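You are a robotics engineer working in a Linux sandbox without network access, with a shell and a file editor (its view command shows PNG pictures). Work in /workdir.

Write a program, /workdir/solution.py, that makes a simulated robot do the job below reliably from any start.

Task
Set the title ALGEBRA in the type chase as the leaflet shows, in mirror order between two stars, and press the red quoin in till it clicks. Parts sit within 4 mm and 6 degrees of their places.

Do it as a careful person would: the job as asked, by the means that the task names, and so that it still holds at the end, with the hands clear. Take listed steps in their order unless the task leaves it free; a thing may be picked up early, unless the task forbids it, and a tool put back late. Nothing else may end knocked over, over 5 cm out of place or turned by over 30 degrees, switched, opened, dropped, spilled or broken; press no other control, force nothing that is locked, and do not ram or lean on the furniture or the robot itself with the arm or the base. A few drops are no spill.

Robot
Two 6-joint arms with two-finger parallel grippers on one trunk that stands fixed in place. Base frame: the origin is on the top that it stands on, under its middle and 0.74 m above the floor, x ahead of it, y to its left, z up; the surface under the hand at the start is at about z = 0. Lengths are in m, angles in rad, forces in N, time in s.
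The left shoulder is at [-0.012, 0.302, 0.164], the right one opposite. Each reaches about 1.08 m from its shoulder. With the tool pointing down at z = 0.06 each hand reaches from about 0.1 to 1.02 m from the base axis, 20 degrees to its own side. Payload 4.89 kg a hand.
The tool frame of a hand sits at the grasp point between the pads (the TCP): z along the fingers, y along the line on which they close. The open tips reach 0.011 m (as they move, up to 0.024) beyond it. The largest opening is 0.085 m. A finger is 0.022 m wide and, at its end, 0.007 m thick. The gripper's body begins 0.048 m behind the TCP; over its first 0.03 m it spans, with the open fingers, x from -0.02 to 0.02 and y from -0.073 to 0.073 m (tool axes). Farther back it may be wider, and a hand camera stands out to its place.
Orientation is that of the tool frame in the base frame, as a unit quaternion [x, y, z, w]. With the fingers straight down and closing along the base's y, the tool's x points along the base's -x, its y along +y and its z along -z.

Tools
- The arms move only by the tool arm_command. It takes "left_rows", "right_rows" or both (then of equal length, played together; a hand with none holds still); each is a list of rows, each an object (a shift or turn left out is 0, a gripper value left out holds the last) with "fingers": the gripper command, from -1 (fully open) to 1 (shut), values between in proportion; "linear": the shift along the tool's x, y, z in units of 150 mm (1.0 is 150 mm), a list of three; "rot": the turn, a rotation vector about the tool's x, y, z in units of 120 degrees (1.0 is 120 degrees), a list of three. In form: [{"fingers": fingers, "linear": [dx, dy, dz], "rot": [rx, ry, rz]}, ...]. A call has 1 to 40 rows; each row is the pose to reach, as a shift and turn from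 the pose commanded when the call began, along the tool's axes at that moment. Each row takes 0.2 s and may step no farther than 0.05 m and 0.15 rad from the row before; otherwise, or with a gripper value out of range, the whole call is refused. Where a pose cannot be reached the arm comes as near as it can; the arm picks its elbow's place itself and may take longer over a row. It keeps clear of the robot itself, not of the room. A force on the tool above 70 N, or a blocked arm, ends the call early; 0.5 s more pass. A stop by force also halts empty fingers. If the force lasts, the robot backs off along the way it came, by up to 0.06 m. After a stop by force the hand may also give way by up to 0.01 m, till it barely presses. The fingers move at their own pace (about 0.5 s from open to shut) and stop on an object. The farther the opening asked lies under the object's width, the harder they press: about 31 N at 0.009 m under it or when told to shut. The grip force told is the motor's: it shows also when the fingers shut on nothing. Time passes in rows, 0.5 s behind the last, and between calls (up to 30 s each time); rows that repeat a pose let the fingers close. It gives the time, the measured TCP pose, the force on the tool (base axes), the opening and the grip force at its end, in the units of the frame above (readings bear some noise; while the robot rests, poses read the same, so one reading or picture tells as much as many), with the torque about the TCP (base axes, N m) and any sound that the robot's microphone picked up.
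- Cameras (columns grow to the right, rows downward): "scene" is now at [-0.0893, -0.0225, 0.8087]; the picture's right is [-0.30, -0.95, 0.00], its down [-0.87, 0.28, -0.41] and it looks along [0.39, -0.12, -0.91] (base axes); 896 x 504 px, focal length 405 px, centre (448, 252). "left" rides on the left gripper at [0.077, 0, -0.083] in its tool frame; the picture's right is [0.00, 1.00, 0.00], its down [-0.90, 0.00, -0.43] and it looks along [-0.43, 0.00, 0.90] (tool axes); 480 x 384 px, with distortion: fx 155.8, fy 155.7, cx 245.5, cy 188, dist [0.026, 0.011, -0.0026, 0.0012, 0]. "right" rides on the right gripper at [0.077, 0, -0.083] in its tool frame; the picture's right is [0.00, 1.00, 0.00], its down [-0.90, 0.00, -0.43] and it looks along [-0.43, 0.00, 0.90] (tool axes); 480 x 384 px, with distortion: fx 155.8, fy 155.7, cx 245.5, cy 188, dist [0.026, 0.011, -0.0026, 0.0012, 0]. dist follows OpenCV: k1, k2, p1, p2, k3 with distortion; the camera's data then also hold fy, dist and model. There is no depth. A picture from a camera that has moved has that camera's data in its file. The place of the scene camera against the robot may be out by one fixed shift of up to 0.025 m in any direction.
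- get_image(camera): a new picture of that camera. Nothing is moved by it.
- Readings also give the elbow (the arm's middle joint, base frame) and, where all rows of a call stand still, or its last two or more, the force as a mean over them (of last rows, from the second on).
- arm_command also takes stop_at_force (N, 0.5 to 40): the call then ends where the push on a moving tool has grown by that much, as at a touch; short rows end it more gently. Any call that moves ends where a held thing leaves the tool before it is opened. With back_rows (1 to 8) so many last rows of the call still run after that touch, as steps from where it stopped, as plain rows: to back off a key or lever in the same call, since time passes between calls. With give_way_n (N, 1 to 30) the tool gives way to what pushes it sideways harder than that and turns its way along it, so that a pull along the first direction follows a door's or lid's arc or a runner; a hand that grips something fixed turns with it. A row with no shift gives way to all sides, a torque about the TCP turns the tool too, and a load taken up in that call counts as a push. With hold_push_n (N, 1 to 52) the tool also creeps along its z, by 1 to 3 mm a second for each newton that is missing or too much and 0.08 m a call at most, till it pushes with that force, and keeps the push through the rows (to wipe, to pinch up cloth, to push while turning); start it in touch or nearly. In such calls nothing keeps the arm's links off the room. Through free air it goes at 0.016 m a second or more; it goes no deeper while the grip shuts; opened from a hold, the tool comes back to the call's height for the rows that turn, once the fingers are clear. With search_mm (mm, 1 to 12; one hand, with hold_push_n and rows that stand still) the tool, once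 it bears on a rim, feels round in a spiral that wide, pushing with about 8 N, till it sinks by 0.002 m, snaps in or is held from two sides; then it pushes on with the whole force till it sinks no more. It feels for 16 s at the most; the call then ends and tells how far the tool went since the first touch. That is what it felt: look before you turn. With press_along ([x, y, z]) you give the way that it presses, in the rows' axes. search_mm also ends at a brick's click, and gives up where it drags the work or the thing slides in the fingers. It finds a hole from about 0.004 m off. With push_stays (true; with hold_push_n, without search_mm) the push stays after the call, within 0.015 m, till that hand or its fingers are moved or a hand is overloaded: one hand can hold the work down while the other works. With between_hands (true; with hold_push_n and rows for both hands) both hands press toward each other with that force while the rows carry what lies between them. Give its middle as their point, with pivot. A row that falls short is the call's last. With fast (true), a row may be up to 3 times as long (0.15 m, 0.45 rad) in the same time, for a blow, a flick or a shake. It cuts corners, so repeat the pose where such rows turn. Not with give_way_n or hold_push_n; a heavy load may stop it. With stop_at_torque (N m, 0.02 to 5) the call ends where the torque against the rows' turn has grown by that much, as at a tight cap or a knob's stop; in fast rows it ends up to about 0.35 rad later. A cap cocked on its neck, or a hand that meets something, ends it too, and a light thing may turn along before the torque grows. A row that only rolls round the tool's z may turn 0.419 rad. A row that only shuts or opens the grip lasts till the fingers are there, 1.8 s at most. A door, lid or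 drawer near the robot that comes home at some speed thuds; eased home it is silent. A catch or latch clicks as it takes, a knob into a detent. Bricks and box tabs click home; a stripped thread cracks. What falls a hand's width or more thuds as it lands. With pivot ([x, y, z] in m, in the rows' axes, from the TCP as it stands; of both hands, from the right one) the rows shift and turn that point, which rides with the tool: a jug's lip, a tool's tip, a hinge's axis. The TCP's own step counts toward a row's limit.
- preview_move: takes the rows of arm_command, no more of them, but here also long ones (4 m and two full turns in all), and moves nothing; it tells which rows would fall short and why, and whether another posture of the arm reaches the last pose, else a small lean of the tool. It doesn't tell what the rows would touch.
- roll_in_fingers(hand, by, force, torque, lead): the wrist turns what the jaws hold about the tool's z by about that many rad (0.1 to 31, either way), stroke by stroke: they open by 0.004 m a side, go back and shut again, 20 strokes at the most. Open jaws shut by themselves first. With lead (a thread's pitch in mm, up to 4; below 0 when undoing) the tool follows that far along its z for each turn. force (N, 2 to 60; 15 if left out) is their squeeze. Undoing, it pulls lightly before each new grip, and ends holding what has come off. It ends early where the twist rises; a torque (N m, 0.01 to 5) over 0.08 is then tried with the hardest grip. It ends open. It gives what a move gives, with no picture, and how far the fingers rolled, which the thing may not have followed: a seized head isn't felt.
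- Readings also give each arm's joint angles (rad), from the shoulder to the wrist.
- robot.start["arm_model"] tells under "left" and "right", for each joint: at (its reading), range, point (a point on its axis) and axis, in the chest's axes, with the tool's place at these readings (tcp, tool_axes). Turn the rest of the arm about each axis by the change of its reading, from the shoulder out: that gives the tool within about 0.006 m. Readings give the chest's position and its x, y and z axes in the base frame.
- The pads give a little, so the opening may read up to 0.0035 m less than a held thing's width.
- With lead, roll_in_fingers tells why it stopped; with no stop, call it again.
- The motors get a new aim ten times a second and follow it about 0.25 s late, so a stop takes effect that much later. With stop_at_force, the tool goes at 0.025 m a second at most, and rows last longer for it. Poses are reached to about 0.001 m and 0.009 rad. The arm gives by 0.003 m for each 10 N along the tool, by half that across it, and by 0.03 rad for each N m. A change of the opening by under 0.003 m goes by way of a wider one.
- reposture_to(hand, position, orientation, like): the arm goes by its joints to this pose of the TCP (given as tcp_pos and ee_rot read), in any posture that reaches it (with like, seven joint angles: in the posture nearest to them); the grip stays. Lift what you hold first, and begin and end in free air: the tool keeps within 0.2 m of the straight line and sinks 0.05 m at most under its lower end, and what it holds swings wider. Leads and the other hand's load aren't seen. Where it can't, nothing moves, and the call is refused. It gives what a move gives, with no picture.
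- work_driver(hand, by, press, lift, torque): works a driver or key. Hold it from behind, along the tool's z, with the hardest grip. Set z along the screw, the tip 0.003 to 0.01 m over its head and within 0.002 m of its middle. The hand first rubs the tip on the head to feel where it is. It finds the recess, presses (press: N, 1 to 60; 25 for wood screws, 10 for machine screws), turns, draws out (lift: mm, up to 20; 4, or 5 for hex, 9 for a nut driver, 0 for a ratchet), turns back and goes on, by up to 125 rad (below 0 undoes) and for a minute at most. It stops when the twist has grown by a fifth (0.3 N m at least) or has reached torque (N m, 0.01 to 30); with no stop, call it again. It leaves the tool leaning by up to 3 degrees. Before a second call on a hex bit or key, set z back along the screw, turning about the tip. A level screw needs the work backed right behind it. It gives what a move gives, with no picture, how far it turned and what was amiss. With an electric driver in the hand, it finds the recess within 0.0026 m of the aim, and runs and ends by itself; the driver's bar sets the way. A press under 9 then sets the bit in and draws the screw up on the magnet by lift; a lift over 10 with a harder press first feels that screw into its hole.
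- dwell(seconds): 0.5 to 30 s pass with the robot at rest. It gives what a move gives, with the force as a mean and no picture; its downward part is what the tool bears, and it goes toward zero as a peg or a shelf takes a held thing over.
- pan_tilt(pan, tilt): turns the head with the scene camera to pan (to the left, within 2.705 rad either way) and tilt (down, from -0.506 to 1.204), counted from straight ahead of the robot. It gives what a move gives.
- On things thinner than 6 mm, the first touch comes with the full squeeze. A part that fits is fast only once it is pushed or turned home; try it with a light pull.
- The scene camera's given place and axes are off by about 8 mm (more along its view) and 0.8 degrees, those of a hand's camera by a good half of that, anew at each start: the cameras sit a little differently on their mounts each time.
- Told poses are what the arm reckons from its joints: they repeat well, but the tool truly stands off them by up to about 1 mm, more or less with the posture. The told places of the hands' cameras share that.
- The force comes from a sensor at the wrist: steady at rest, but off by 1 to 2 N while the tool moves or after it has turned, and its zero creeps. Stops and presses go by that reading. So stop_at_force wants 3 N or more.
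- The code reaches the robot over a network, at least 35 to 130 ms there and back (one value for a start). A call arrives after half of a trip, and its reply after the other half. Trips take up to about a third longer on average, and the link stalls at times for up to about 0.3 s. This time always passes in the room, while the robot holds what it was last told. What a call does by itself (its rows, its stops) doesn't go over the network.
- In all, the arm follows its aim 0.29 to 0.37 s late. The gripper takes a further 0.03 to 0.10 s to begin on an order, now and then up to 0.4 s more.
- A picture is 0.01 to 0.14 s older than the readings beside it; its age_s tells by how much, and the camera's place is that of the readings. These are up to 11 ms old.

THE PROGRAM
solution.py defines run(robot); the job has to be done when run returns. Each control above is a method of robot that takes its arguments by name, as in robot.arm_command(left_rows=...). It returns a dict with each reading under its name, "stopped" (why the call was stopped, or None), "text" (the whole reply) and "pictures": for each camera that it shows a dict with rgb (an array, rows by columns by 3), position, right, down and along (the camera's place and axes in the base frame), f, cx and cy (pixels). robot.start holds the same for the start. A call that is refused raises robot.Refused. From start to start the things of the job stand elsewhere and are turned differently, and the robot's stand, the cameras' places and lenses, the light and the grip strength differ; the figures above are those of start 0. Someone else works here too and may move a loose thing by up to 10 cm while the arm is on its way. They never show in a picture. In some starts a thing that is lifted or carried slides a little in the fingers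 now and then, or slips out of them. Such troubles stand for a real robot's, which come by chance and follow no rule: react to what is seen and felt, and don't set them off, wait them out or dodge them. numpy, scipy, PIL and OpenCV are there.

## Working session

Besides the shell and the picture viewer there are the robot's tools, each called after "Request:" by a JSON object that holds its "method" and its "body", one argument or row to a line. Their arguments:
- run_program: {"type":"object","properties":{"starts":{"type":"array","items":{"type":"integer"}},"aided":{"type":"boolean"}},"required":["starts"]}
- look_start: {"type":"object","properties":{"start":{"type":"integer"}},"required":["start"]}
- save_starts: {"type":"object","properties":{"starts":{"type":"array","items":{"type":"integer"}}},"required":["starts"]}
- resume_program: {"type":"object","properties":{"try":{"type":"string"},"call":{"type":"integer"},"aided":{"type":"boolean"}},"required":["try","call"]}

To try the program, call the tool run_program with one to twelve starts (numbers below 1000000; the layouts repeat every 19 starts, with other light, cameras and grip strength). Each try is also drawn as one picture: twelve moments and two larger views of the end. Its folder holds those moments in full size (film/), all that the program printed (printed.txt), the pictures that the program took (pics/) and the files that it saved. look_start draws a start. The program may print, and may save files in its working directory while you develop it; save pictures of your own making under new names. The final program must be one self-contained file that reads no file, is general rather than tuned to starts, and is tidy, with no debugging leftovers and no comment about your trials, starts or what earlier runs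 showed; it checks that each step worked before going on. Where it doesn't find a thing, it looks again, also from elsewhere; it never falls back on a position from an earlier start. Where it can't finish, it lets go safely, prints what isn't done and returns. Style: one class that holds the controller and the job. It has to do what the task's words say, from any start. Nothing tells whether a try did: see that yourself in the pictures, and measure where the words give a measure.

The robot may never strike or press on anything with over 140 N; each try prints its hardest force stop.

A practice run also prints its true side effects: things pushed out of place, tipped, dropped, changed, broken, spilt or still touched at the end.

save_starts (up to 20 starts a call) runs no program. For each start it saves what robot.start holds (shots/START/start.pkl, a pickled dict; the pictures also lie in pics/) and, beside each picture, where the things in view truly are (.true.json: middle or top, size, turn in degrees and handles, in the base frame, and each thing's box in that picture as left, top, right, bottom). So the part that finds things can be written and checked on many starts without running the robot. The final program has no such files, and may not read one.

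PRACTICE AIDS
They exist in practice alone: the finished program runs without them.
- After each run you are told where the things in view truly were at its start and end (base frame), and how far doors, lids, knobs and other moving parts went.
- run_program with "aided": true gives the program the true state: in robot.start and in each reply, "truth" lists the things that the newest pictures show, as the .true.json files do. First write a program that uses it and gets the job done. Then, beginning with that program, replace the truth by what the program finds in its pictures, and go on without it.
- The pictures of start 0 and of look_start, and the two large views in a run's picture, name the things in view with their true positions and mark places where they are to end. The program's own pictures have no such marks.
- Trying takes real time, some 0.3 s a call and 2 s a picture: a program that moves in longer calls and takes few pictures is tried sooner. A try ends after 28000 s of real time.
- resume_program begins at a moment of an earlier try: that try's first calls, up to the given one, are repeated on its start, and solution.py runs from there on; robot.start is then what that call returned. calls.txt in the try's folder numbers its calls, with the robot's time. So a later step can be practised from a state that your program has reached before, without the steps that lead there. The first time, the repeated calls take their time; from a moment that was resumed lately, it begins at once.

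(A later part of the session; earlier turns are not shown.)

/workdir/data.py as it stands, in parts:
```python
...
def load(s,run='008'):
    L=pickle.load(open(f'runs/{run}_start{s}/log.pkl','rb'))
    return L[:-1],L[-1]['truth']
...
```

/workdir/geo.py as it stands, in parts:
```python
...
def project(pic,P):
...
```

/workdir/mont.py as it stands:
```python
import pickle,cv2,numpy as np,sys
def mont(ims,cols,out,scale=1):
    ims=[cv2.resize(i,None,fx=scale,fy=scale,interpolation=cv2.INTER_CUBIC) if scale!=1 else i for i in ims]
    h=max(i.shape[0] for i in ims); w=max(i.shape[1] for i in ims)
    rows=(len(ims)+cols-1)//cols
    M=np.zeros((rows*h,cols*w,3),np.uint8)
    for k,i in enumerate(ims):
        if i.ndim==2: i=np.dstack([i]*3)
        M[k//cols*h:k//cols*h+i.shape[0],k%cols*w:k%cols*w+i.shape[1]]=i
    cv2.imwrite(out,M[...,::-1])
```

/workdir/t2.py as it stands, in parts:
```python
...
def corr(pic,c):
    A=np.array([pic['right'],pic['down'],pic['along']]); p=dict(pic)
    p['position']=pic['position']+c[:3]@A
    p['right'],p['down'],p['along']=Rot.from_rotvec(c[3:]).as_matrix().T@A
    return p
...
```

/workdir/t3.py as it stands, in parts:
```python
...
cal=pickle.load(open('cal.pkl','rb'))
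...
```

View /workdir/v/a.png

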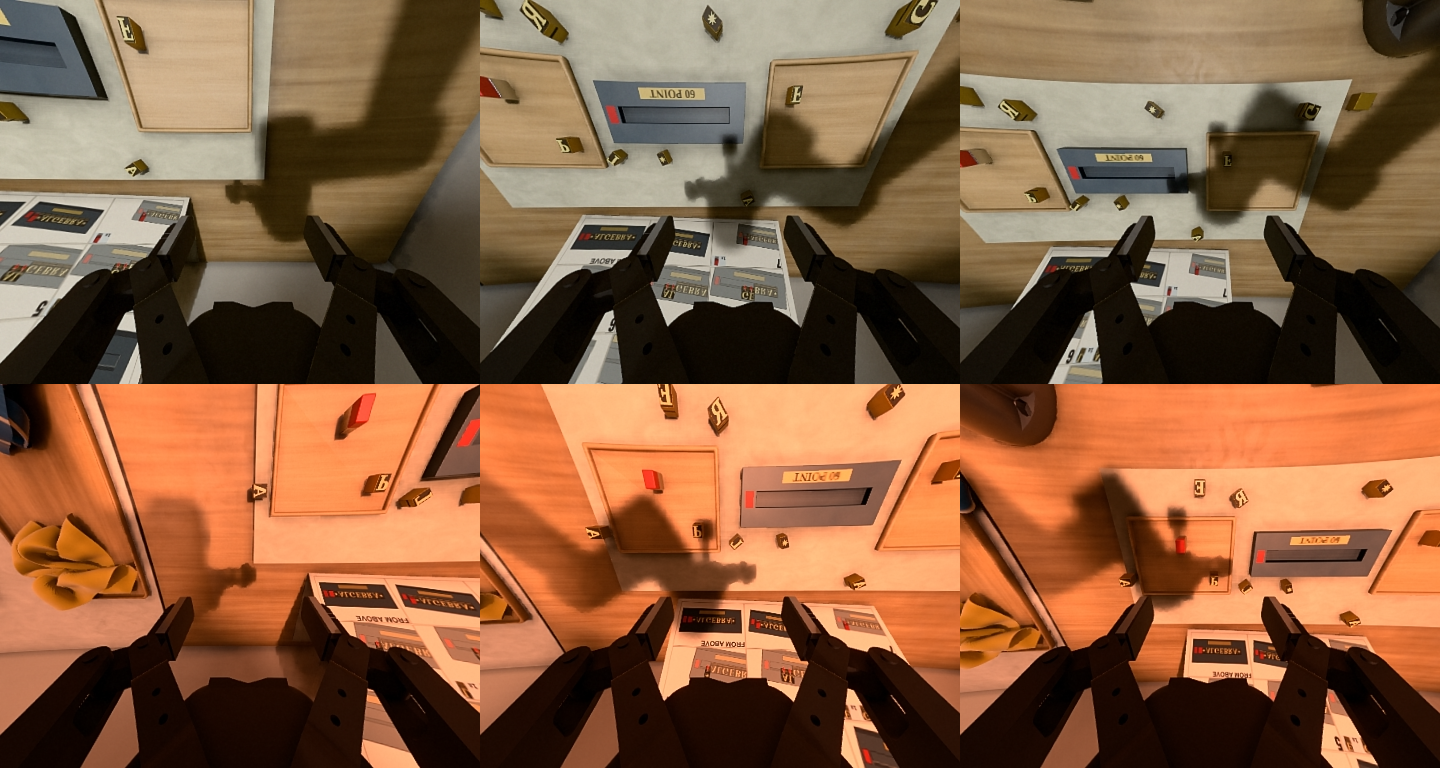

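View /workdir/v/b.png

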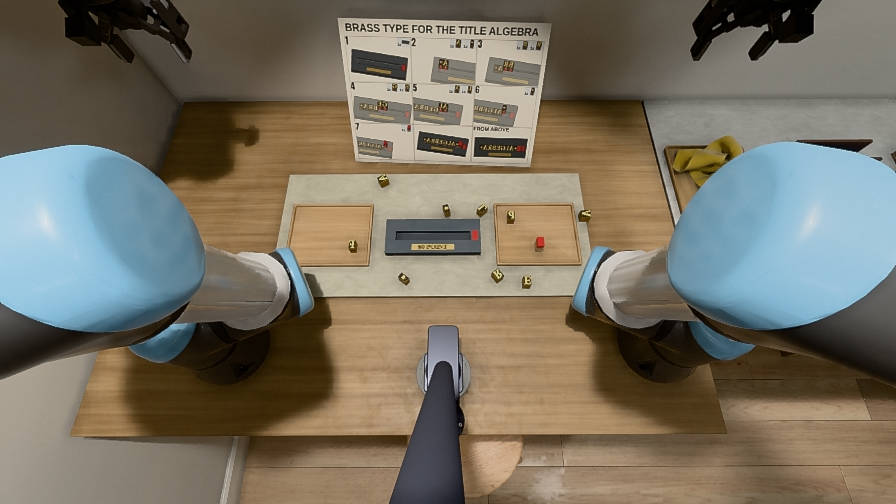

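```bash
cd /workdir && python3 - <<'E'
import json,glob,numpy as np
for s in range(19):
    th=sum([json.load(open(f))['things'] for f in glob.glob(f'/workdir/shots/{s}/pics/*.true.json')],[])
    g=lambda n:([t for t in th if t['name']==n]+[None])[0]
    b,l,c=g('cream work board'),g('leaflet'),g('type chase')
    print(s,b and b['centre'],b and b['yaw'],l and (l['centre'],l['size'],l['yaw']),c and (c['centre'],c['yaw']), sorted({t['name'] for t in th if not t['name'].startswith(('brass','star','quoin','cream','type','leaf'))}))
E
cat > t6.py <<'E'
from t3 import *
ims=[]
for s in STARTS:
    L,T=load(s)
    ly=[t for t in T if t['tilt']]
    for l in L:
        if l['tag']=='lying':
            p=corr(l['pic'],cal[s,l['cam']][:6])
            t=min(ly,key=lambda t:np.linalg.norm(np.array(t['centre'])-p['position']))
            c=project(p,t['centre']); 
            im=cv2.getRectSubPix(p['rgb'],(64,64),tuple(map(float,c))); ims.append(im)
print(len(ims))
mont(ims,8,'v/a.png',3)
E
python3 t6.py
```

```text
0 [0.307, -0.077, 0.011] -90.0 ([0.579, -0.087, 0.133], [0.42, 0.193, 0.265], -88.0) ([0.287, -0.077, 0.021], -90.0) ['yellow duster']
1 [0.357, 0.023, 0.011] -90.0 ([0.626, -0.028, 0.133], [0.42, 0.193, 0.265], -89.0) ([0.337, 0.023, 0.021], -90.0) []
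2 None None ([0.551, 0.02, 0.133], [0.42, 0.193, 0.265], -90.0) None []
3 [0.257, -0.027, 0.011] -90.0 ([0.527, -0.084, 0.133], [0.42, 0.193, 0.265], -90.0) ([0.237, -0.027, 0.021], -90.0) []
4 [0.307, 0.023, 0.011] -90.0 ([0.586, -0.001, 0.133], [0.42, 0.193, 0.265], -93.0) ([0.287, 0.023, 0.021], -90.0) []
5 [0.357, -0.027, 0.011] -90.0 ([0.628, -0.07, 0.133], [0.42, 0.193, 0.265], -91.0) ([0.337, -0.027, 0.021], -90.0) []
6 [0.357, 0.023, 0.011] -90.0 ([0.643, -0.045, 0.133], [0.42, 0.193, 0.265], -91.0) ([0.337, 0.023, 0.021], -90.0) ['rag tray', 'yellow duster']
7 [0.357, 0.023, 0.011] -90.0 ([0.633, 0.045, 0.133], [0.42, 0.193, 0.265], -92.0) ([0.337, 0.023, 0.021], -90.0) []
8 [0.357, -0.077, 0.011] -90.0 ([0.631, -0.119, 0.133], [0.42, 0.193, 0.265], -90.0) ([0.337, -0.077, 0.021], -90.0) ['blue paste cloth']
9 [0.257, -0.027, 0.011] -90.0 ([0.534, 0.005, 0.133], [0.42, 0.193, 0.265], -87.0) ([0.237, -0.027, 0.021], -90.0) []
10 [0.307, -0.027, 0.011] -90.0 ([0.576, -0.012, 0.133], [0.42, 0.193, 0.265], -89.0) ([0.287, -0.027, 0.021], -90.0) []
11 [0.357, 0.023, 0.011] -90.0 ([0.637, 0.06, 0.133], [0.42, 0.193, 0.265], -91.0) ([0.337, 0.023, 0.021], -90.0) ['yellow duster']
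12 [0.357, -0.077, 0.011] -90.0 ([0.644, -0.103, 0.133], [0.42, 0.193, 0.265], -88.0) ([0.337, -0.077, 0.021], -90.0) []
13 [0.357, 0.023, 0.011] -90.0 ([0.63, 0.096, 0.133], [0.42, 0.193, 0.265], -90.0) ([0.337, 0.023, 0.021], -90.0) []
14 [0.357, -0.077, 0.011] -90.0 ([0.635, -0.081, 0.133], [0.42, 0.193, 0.265], -93.0) ([0.337, -0.077, 0.021], -90.0) []
15 [0.357, -0.027, 0.011] -90.0 ([0.638, -0.011, 0.133], [0.42, 0.193, 0.265], -88.0) ([0.337, -0.027, 0.021], -90.0) ['yellow duster']
16 [0.357, 0.023, 0.011] -90.0 ([0.629, 0.066, 0.133], [0.42, 0.193, 0.265], -92.0) ([0.337, 0.023, 0.021], -90.0) ['yellow duster']
17 [0.357, 0.023, 0.011] -90.0 ([0.637, 0.062, 0.133], [0.42, 0.193, 0.265], -86.0) ([0.337, 0.023, 0.021], -90.0) ['blue paste cloth']
18 None None ([0.583, 0.006, 0.133], [0.42, 0.193, 0.265], -90.0) None []Traceback (most recent call last):
  File "/workdir/t6.py", line 5, in <module>
    ly=[t for t in T if t['tilt']]
                        ~^^^^^^^^
KeyError: 'tilt'
```

View /workdir/v/a.png

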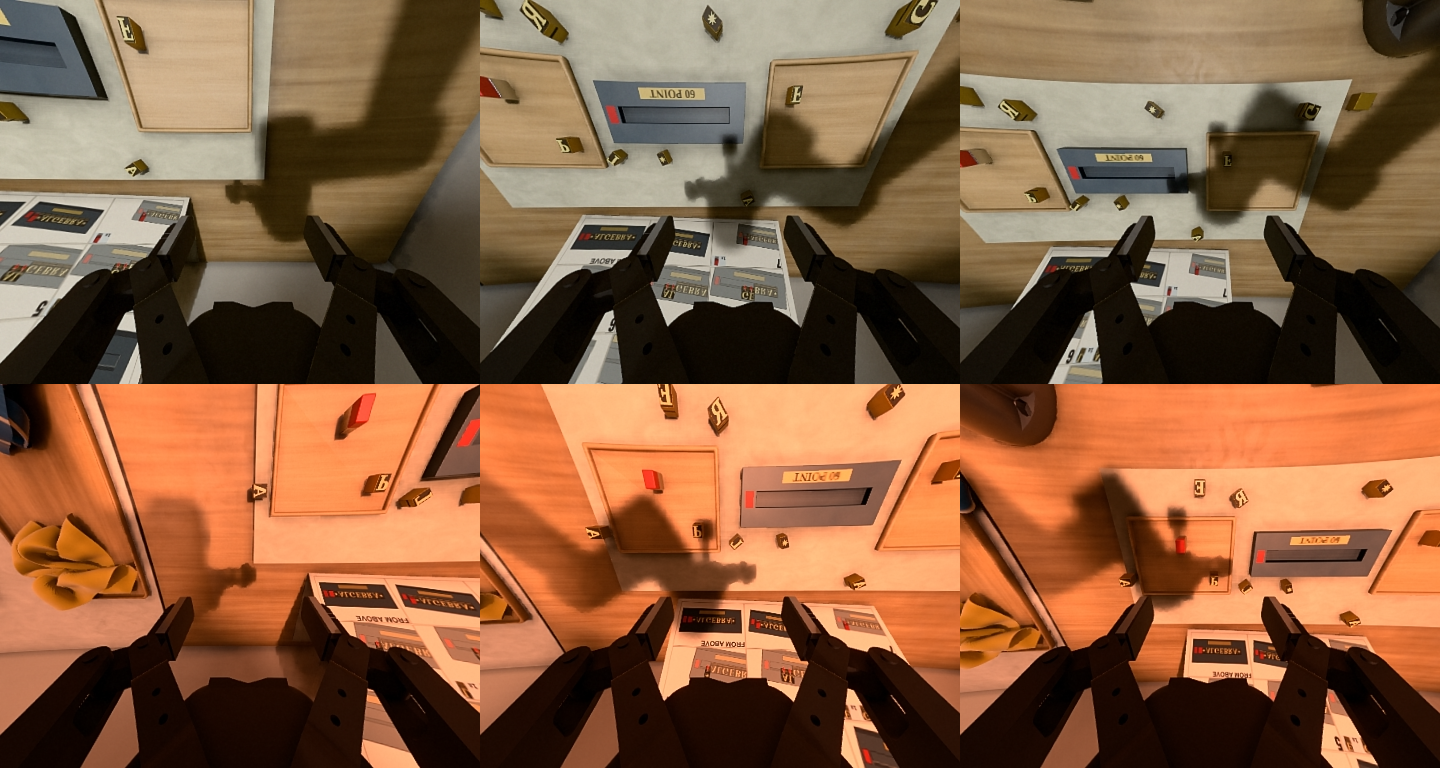

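```bash
cd /workdir && sed -i "s/t\['tilt'\]\]/t.get('tilt') and t['name'].startswith('brass')]/" t6.py && python3 t6.py
```

```text
23
```

View /workdir/v/a.png

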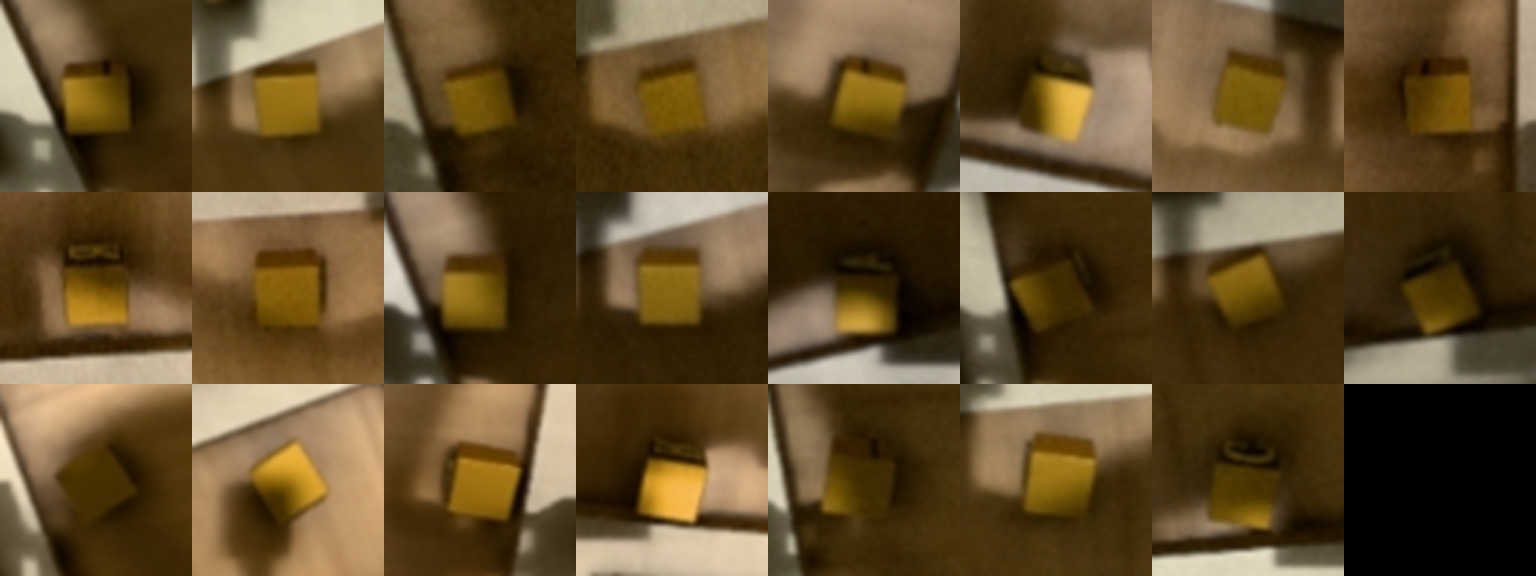

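```bash
cd /workdir && cat > t7.py <<'E'
from t3 import *
import sys
def chase(s,T): return cal[s,'left'][6:9]
def white(pics,ch):
    v=[]
    for p in pics:
        g=np.array([[ch[0]+0.02+a,ch[1]+b,0.012] for a in(-.12,-.1,.1,.12) for b in np.linspace(-.3,.3,31)])
        m=project(p,g); ok=(m[:,0]>2)&(m[:,0]<477)&(m[:,1]>2)&(m[:,1]<205)
        v.append(p['rgb'][m[ok,1].astype(int),m[ok,0].astype(int)])
    return np.percentile(np.vstack(v),70,axis=0)
ims=[]
for s in map(int,sys.argv[1:]):
    L,T=load(s); ch=chase(s,T)
    for h in('left','right'):
        P=[corr(l['pic'],cal[s,h][:6]) for l in L if l['tag']=='over' and l['cam']==h]
        w=white(P,ch); print(s,h,w)
        p=P[2]
        im=top(p,[0.30,0.2 if h=='left' else -0.2],0.025,0.3,0.22,0.0015).astype(np.float32)/w*200
        l=np.log(cv2.GaussianBlur(im,(0,0),1)+40)
        R,G,B=l.transpose(2,0,1)
        f1=G-0.4*R-0.6*B
        k=cv2.getStructuringElement(cv2.MORPH_ELLIPSE,(27,27))
        f2=cv2.morphologyEx(G-B,cv2.MORPH_TOPHAT,k)
        ims+=[np.clip(im,0,255).astype(np.uint8),np.clip(f1*600+60,0,255).astype(np.uint8),np.clip(cv2.morphologyEx(f1,cv2.MORPH_TOPHAT,k)*800,0,255).astype(np.uint8),np.clip(f2*500,0,255).astype(np.uint8)]
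mont(ims,4,'v/a.png')
E
python3 t7.py 4 15
```

```text
4 left [187.  182.  162.2]
4 right [255. 181. 123.]
15 left [241. 224. 191.]
15 right [215.  196.  165.1]
```

View /workdir/v/a.png

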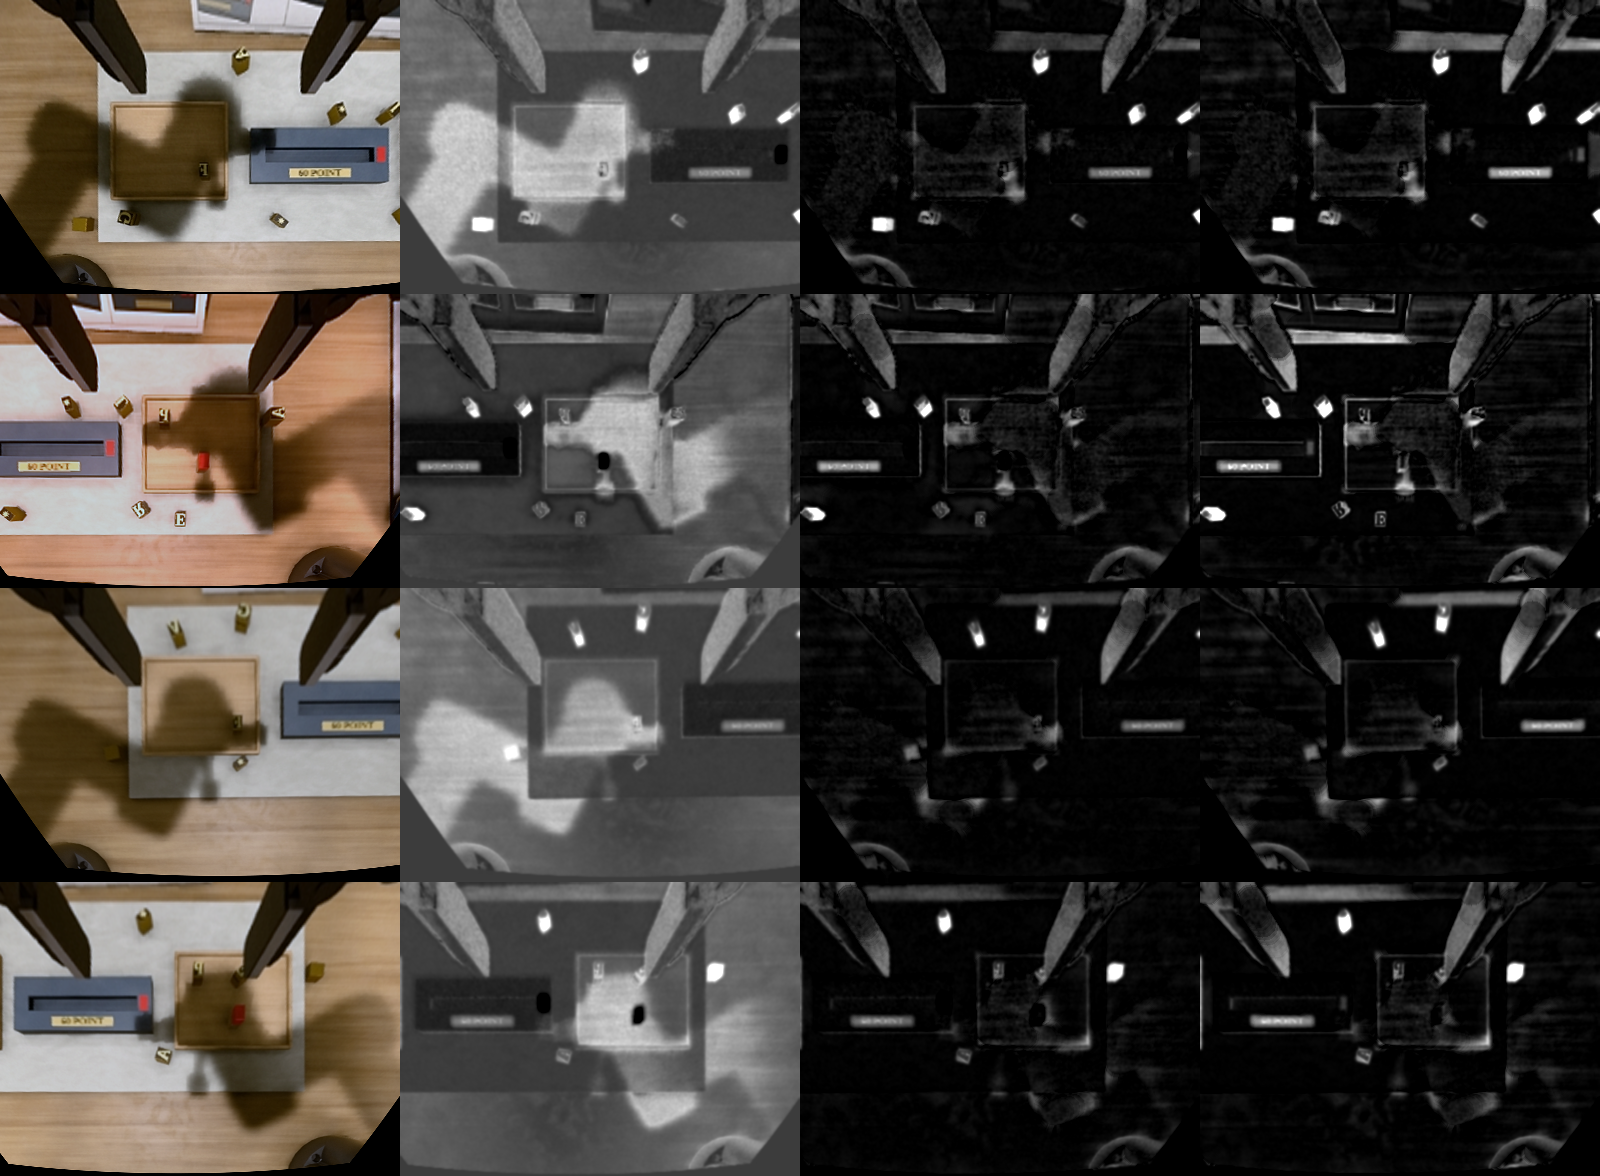

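```bash
cd /workdir && cat > t7.py <<'E'
from t3 import *
import sys
def chase(s,T): return cal[s,'left'][6:9]
def white(pics,ch):
    v=[]
    for p in pics:
        g=np.array([[ch[0]+0.02+a,ch[1]+b,0.012] for a in(-.12,-.1,.1,.12) for b in np.linspace(-.3,.3,31)])
        m=project(p,g); ok=(m[:,0]>2)&(m[:,0]<477)&(m[:,1]>2)&(m[:,1]<205)
        v.append(p['rgb'][m[ok,1].astype(int),m[ok,0].astype(int)])
    return np.percentile(np.vstack(v),70,axis=0)
if __name__=='__main__':
 ims=[]
 for s in map(int,sys.argv[1:]):
    L,T=load(s); ch=chase(s,T)
    for h in('left','right'):
        P=[corr(l['pic'],cal[s,h][:6]) for l in L if l['tag']=='over' and l['cam']==h]
        w=white(P,ch); print(s,h,w)
        p=P[2]
        im=top(p,[0.30,0.2 if h=='left' else -0.2],0.02,0.3,0.22,0.0015).astype(np.float32)/w*200
        l=cv2.GaussianBlur(im,(0,0),1)
        R,G,B=l.transpose(2,0,1)
        f1=2*G-R-B
        k=cv2.getStructuringElement(cv2.MORPH_ELLIPSE,(27,27))
        th=cv2.morphologyEx(f1,cv2.MORPH_TOPHAT,k)/(cv2.GaussianBlur(G,(0,0),6)+60)
        f2=cv2.morphologyEx(np.log(R+30),cv2.MORPH_BLACKHAT,k)
        ims+=[np.clip(im,0,255).astype(np.uint8),np.clip(f1*3+80,0,255).astype(np.uint8),np.clip(th*1000,0,255).astype(np.uint8),np.clip(f2*300,0,255).astype(np.uint8)]
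 mont(ims,4,'v/a.png')
E
python3 t7.py 4 15
```

```text
4 left [187.  182.  162.2]
4 right [255. 181. 123.]
15 left [241. 224. 191.]
15 right [215.  196.  165.1]
```

View /workdir/v/a.png

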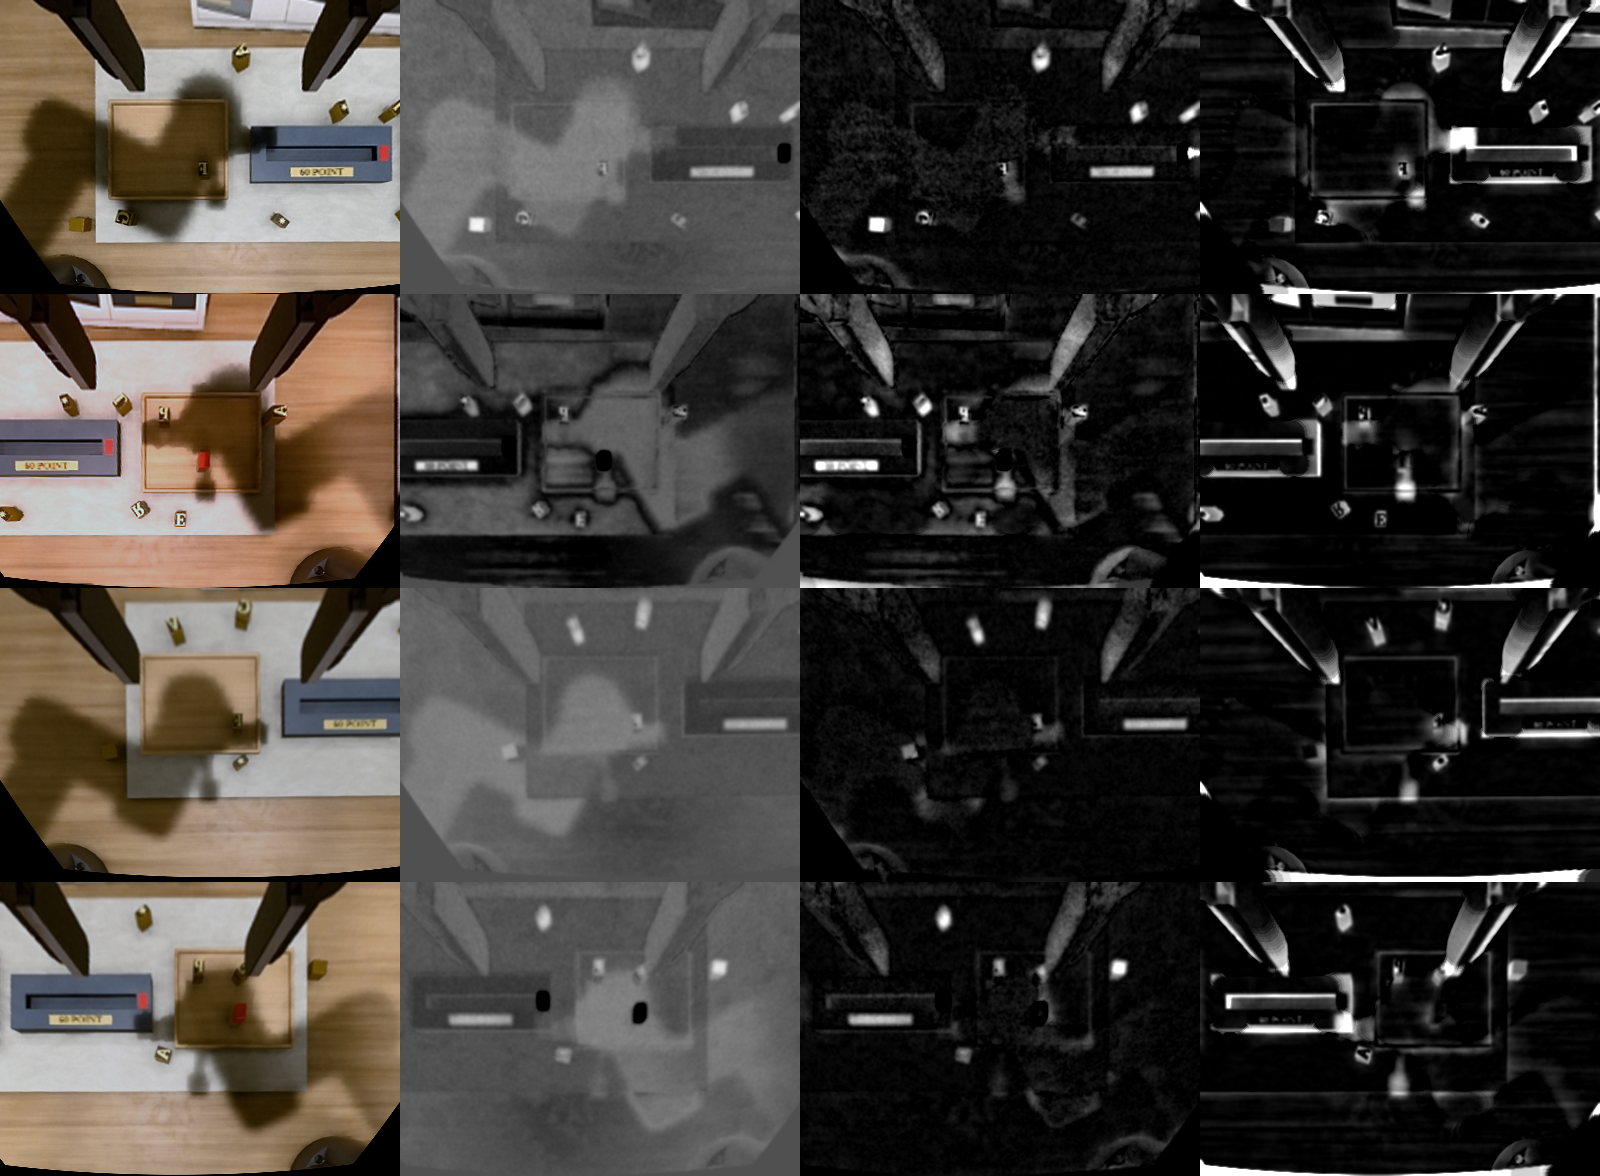

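```bash
cd /workdir && cat > t8.py <<'E'
from t7 import *
import warnings; warnings.simplefilter('ignore')
res=0.002
xs=np.arange(0.52,0.06,-res); ys=np.arange(0.5,-0.5,-res)
Y,X=np.meshgrid(ys,xs); P3=np.stack([X,Y,0*X+0.02],-1)
k=cv2.getStructuringElement(cv2.MORPH_ELLIPSE,(21,21))
TH=lambda f:cv2.morphologyEx(f,cv2.MORPH_TOPHAT,k)
def ring(f):
    # centre minus the highest of eight patches around
    c=cv2.GaussianBlur(f,(0,0),2.0); 
    o=[np.roll(c,(int(round(13*np.sin(a))),int(round(13*np.cos(a)))),(0,1)) for a in np.arange(8)*np.pi/4]
    return c-np.sort(o,0)[-3]
def fe(p,w):
    m=project(p,P3).astype(np.float32)
    ok=(m[...,0]>2)&(m[...,0]<477)&(m[...,1]>2)&(m[...,1]<210)&(np.linalg.norm(P3-p['position'],axis=-1)<0.42)
    im=cv2.remap(p['rgb'].astype(np.float32),m[...,0],m[...,1],cv2.INTER_LINEAR,borderMode=cv2.BORDER_REPLICATE)/w.astype(np.float32)*200
    R,G,B=im.transpose(2,0,1); l=np.log(im+40); r,g,b=l.transpose(2,0,1)
    S=lambda f:cv2.GaussianBlur(f,(0,0),2.0)
    S1=lambda f:cv2.GaussianBlur(f,(0,0),0.7)
    F={'exg':S(TH(S1(2*G-R-B))/(cv2.GaussianBlur(G,(0,0),5)+60)),'lgb':S(TH(S1(g-b))),'db':S(TH(S1(-b))),'lin':S(TH(S1(G-B))/(cv2.GaussianBlur(G,(0,0),5)+60)),
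       'hf':S(abs(g-cv2.GaussianBlur(g,(0,0),1.5))),'red':S(TH(S1(r-g)))}
    return {n:np.where(ok,v,np.nan) for n,v in F.items()}
D={}
for s in STARTS:
    L,T=load(s); ch=chase(s,T); Fs=[]
    for h in('left','right'):
        P=[corr(l['pic'],cal[s,h][:6]) for l in L if l['tag']=='over' and l['cam']==h]
        w=white(P,ch); Fs+=[fe(p,w) for p in P]
    pts=[t for t in T if t['name'].startswith(('brass','star','quoin'))]
    D[s]=({n:np.array([f[n] for f in Fs]) for n in Fs[0]},ch,pts)
pickle.dump((D,X,Y),open('feat.pkl','wb'))
E
python3 t8.py; cat > t9.py <<'E'
import pickle,numpy as np,cv2,warnings; warnings.simplefilter('ignore')
from mont import *
D,X,Y=pickle.load(open('feat.pkl','rb'))
def ev(name,fn,fuse,show=False):
    out=[];ims=[]
    for s,(F,ch,pts) in D.items():
        f=np.nan_to_num(fuse(fn(F))).astype(np.float32)
        f[(abs(X-ch[0])<0.05)&(abs(Y-ch[1])<0.112)]=0
        f[(abs(X-ch[0]-0.02)>0.16)|(abs(Y-ch[1])>0.43)]=0
        pk=np.argwhere((f>=cv2.dilate(f,np.ones((15,15))))&(f>0))
        xy=np.c_[X[tuple(pk.T)],Y[tuple(pk.T)]]; v=f[tuple(pk.T)]
        c=np.array([t['centre'][:2] for t in pts]); d=np.linalg.norm(xy[:,None]-c,axis=-1)
        tv=np.array([v[d[:,i]<0.016].max(initial=0) for i in range(len(c))]); fv=v[d.min(1)>0.016]
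        out.append(f"{tv.min():.2f}/{fv.max():.2f}/{(fv>=tv.min()).sum()}"); ims.append(np.clip(f*400,0,255).astype(np.uint8))
    print(name,' '.join(out))
    if show: mont(ims,3,'v/a.png')
med=lambda a:np.nanmedian(a,0); mn=lambda a:np.nanmin(a,0); mean=lambda a:np.nanmean(a,0)
for fu,fn in(('med',med),('min',mn),('mean',mean)):
    ev(fu+' db',lambda F:F['db'],fn)
    ev(fu+' lgb+red',lambda F:F['lgb']+F['red'],fn)
    ev(fu+' lin+red+2hf',lambda F:F['lin']+F['red']+2*F['hf'],fn)
    ev(fu+' all',lambda F:F['lin']+F['lgb']*.5+F['red']+2*F['hf']+.3*F['db'],fn,fu=='med')
E
python3 t9.py
```

```text
med db 0.00/0.96/112 0.33/0.82/19 0.00/1.04/107 0.36/0.90/14 0.00/0.68/107 0.61/0.73/7 0.41/0.69/15 0.41/0.71/14 0.32/0.73/19 0.33/0.81/16 0.00/0.75/106 0.00/0.72/94
med lgb+red 0.43/0.23/0 0.32/0.38/6 0.49/0.53/5 0.30/0.47/10 0.28/0.36/9 0.36/0.42/4 0.18/0.38/12 0.00/0.33/119 0.34/0.38/4 0.21/0.37/13 0.38/0.36/0 0.00/0.39/107
med lin+red+2hf 0.39/0.42/2 0.39/0.52/1 0.47/0.49/4 0.34/0.44/4 0.32/0.33/1 0.38/0.37/0 0.41/0.45/1 0.00/0.70/111 0.00/0.33/118 0.36/0.35/0 0.25/0.36/11 0.00/0.59/95
med all 0.85/0.59/0 0.63/0.71/9 0.93/0.85/0 0.58/0.87/6 0.57/0.60/1 0.76/0.66/0 0.54/0.66/12 0.53/0.63/8 0.52/0.65/6 0.58/0.64/3 0.50/0.63/8 0.57/0.74/8
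min db 0.00/0.96/128 0.00/0.68/122 0.00/1.04/123 0.00/0.90/110 0.35/0.61/12 0.39/0.73/10 0.21/0.65/20 0.00/0.71/117 0.26/0.73/15 0.00/0.81/111 0.00/0.75/113 0.27/0.72/17
min lgb+red 0.09/0.21/24 0.11/0.35/18 0.27/0.53/8 0.15/0.47/15 0.20/0.36/12 0.13/0.42/20 0.09/0.34/28 0.09/0.33/19 0.15/0.38/11 0.12/0.37/19 0.13/0.36/13 0.08/0.39/31
min lin+red+2hf 0.35/0.42/3 0.26/0.52/12 0.46/0.49/6 0.18/0.44/19 0.27/0.33/5 0.38/0.37/0 0.33/0.45/2 0.30/0.33/8 0.00/0.33/120 0.00/0.35/113 0.24/0.36/9 0.25/0.38/11
min all 0.42/0.59/4 0.38/0.68/13 0.61/0.85/7 0.36/0.87/12 0.43/0.60/10 0.59/0.66/5 0.42/0.65/13 0.37/0.63/8 0.41/0.65/10 0.32/0.64/14 0.40/0.63/12 0.41/0.68/9
mean db 0.00/0.96/90 0.48/0.89/12 0.00/1.04/99 0.36/0.90/13 0.53/0.61/7 0.64/0.73/4 0.00/0.84/93 0.00/0.71/98 0.31/0.73/19 0.00/0.81/101 0.00/0.75/99 0.00/0.72/89
mean lgb+red 0.45/0.27/0 0.00/0.41/97 0.39/0.53/7 0.33/0.47/9 0.28/0.36/9 0.36/0.42/4 0.00/0.44/103 0.00/0.33/108 0.34/0.38/4 0.21/0.37/14 0.38/0.36/0 0.00/0.39/94
mean lin+red+2hf 0.39/0.42/2 0.34/0.52/4 0.47/0.49/4 0.35/0.44/4 0.32/0.33/1 0.38/0.37/0 0.40/0.45/1 0.36/0.33/0 0.32/0.33/4 0.32/0.35/2 0.25/0.36/11 0.00/0.52/91
mean all 0.84/0.59/0 0.61/0.75/9 0.92/0.85/0 0.65/0.87/6 0.57/0.60/1 0.76/0.66/0 0.00/0.75/95 0.49/0.63/8 0.61/0.65/3 0.58/0.64/3 0.58/0.63/4 0.52/0.68/7
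```

View /workdir/v/a.png

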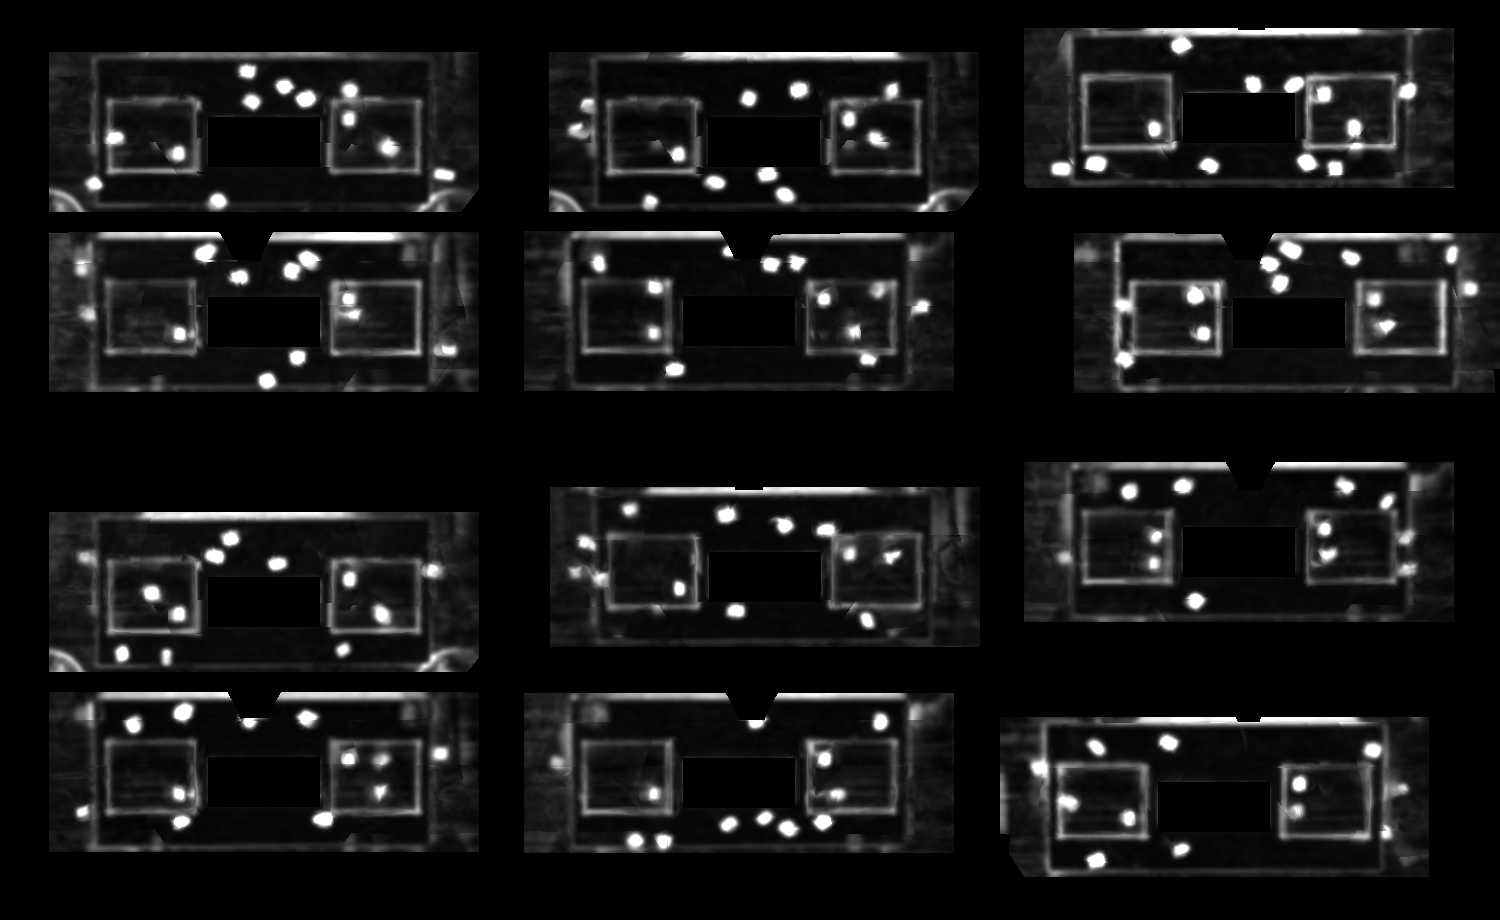

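```bash
cd /workdir && cat runs/009_start1/printed.txt | cut -c1-210 | head -60; cat > t10.py <<'E'
from t7 import *
import warnings; warnings.simplefilter('ignore')
ims=[]
for z in(0.012,0.022):
  A=[]
  for s in STARTS:
    L,T=load(s); ch=chase(s,T)
    c=[t for t in T if t['name']=='cream work board'][0]['centre']
    for l in L:
        if l['tag'] in('over','cal'):
            p=corr(l['pic'],cal[s,l['cam']][:6]); im=p['rgb'].astype(np.float32); im/=np.percentile(im[:200].reshape(-1,3),85,axis=0)/200; im[205:]=np.nan
            t=top(p,c,z,0.38,0.18,0.0005,img=im); t[(t==0).all(-1)]=np.nan; A.append(t.astype(np.float16))
  M=np.nan_to_num(np.nanmedian(np.array(A[::2]),0)).astype(np.float32); ims.append(np.clip(M,0,255).astype(np.uint8))
  g=M[...,2]
  for nm,prof,half in(('u',g[300:420].mean(0),380),('v',g[:,1100:1300].mean(1),180),('vl',g[:,220:420].mean(1),180)):
    d=np.gradient(cv2.GaussianBlur(prof[:,None],(0,0),1)[:,0]); a=abs(d)
    print(z,nm,[(i*.5+.25-half,round(float(d[i]),1)) for i in range(1,len(d)-1) if a[i]>1.5 and a[i]>=a[i-1] and a[i]>a[i+1]])
mont(ims,1,'v/a.png')
E
python3 t10.py
```

```text
star ornament 0.0124 36.2
brass a letter 0.018 35.8
["right hand out of reach, approached as far as the arm can: row 2 (row 2: the arm would meet the robot's body; short by 0.008 m and 0.0 rad)"]
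brass r letter 0.017 35.7
brass b letter 0.0164 35.8
brass e letter 0.0155 35.6
quoin 0.0139 35.7
dx 0 [0.8 0.6] [0.9 0.4] z 0.0672 [0.8, 4.3, -3.3] [0.2, -0.3, 0.2] True
dx 0.3 [-0.3  0.4] [-0.6  0.5] z 0.0661 [0.1, -0.2, -0.8] [-0.8, -0.1, -0.4] True
dx 0.6 [0.2 0.7] [0.2 1. ] z 0.0671 [0.1, 0.3, -0.6] [0.4, 0.1, 0.6] True
dx 0.9 [ 1.2 -0.1] [ 1.2 -0.4] z 0.067 [0.3, 0.5, -0.9] [0.5, -0.3, 0.5] True
dx 1.3 [1.  0.7] [1.2 0.9] z 0.0669 [0.1, -0.4, -0.1] [0.1, 0.3, 0.1] True
dx 1.8 [ 2.  -0.2] [ 1.9 -0.1] z 0.067 [-0.2, -0.4, -0.9] [0.5, 0.2, 0.5] True
dx -0.3 [0.2 0. ] [-0.3  0.5] z 0.0666 [0.3, 0.0, -0.6] [-1.1, -0.1, 0.6] True
dx -0.6 [-0.9  0.4] [-0.6  0.7] z 0.057 [0.1, 0.4, -0.6] [-0.4, -0.7, 0.6] True
dx -0.9 [-1.  -0.2] [-0.5  0. ] z 0.0572 [0.2, -0.8, -1.3] [-0.2, 0.7, 1.2] True
dx -1.3 [-1.2  0. ] [-0.7  0.2] z 0.0574 [-0.2, 0.1, -0.4] [-0.3, -0.1, 0.6] True
dx -1.8 [-2.4 -0.1] [-2.2  0.2] z 0.0671 [-0.3, 0.5, -0.6] [0.4, -0.2, 0.1] True
search [0.3361, 0.0214, 0.0571] [0.2, -0.7, 0.6] 0.0211 35.7 stopped in row 3 (right hand): it sank and bears again, or is held fro ['the right tool went since the first touch: [-0.0027, -0.0024, -0.0099]']
6.400000000000006 ['the right tool went since the first touch: [-0.0027, -0.0024, -0.0099]']
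search [0.3357, 0.0255, 0.0572] [0.3, 0.4, -0.1] 0.0211 36.0 stopped in row 3 (right hand): it sank and bears again, or is held fro ['the right tool went since the first touch: [-0.0001, 0.0021, 0.0001]']
7.600000000000023 ['the right tool went since the first touch: [-0.0001, 0.0021, 0.0001]']
wall [0.3367, 0.0233, 0.0667] [0.7, 0.0, 0.8] 0.0211 36.2 stopped in row 3 (right hand): the force on the tool changed by as muc []
wall [0.3351, 0.0246, 0.0614] [3.9, 0.5, -0.7] 0.0211 35.9 stopped in row 14 (right hand): the force on the tool changed by as mu []
end [0.3388, 0.0931, 0.0579] [0.0, 0.0, -0.7] 0.0211 35.6 stopped in row 17 (right hand): the force on the tool changed by as mu []
end [0.3384, -0.0479, 0.0586] [-0.7, -0.2, -0.1] 0.0211 36.1 stopped in row 32 (right hand): the force on the tool changed by as mu []
q [0.3371, -0.0498, 0.0788] [-0.2, 0.1, -0.3] 0.0211 35.6  []
q [0.3369, -0.0497, 0.0776] [0.3, 0.2, -0.4] 0.0211 35.8  []
q [0.337, -0.0497, 0.0777] [0.0, 0.2, -0.5] 0.0211 35.9  []
q [0.3372, -0.0497, 0.0771] [1.4, 0.3, 1.9] 0.0211 36.1  []
q [0.3378, -0.0497, 0.0751] [3.9, 0.2, -0.7] 0.0211 36.1  []
q [0.3378, -0.0496, 0.0746] [3.5, -0.1, 1.5] 0.0211 35.5  []
q [0.3378, -0.0496, 0.0737] [3.8, 0.1, 1.1] 0.0211 35.7  []
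q [0.3378, -0.0494, 0.0729] [3.5, 0.4, 1.1] 0.0211 35.3  []
q [0.3379, -0.0492, 0.0714] [3.6, -0.2, 1.1] 0.0211 35.9  []
q [0.3379, -0.0491, 0.0709] [3.3, 0.1, 0.7] 0.0211 36.0  []
q [0.3379, -0.0485, 0.0697] [3.3, 0.1, 1.2] 0.0211 35.8  []
q [0.3379, -0.0491, 0.0685] [3.3, -0.2, 0.6] 0.0211 36.1  []
q [0.3379, -0.049, 0.0682] [3.2, 0.0, 0.4] 0.0211 35.8  []
q [0.3379, -0.0489, 0.0679] [2.4, -0.4, 4.3] 0.0211 36.3  []
q [0.3379, -0.0488, 0.0678] [1.9, -1.1, 7.8] 0.0211 35.5  []
q [0.3379, -0.0487, 0.0678] [2.0, -1.2, 7.8] 0.0211 36.0  []
pull [0.3378, -0.0491, 0.0679] [2.3, 1.9, 1.6] 0.0211 36.3  []bash:  2200 Killed                     python3 t10.py
```

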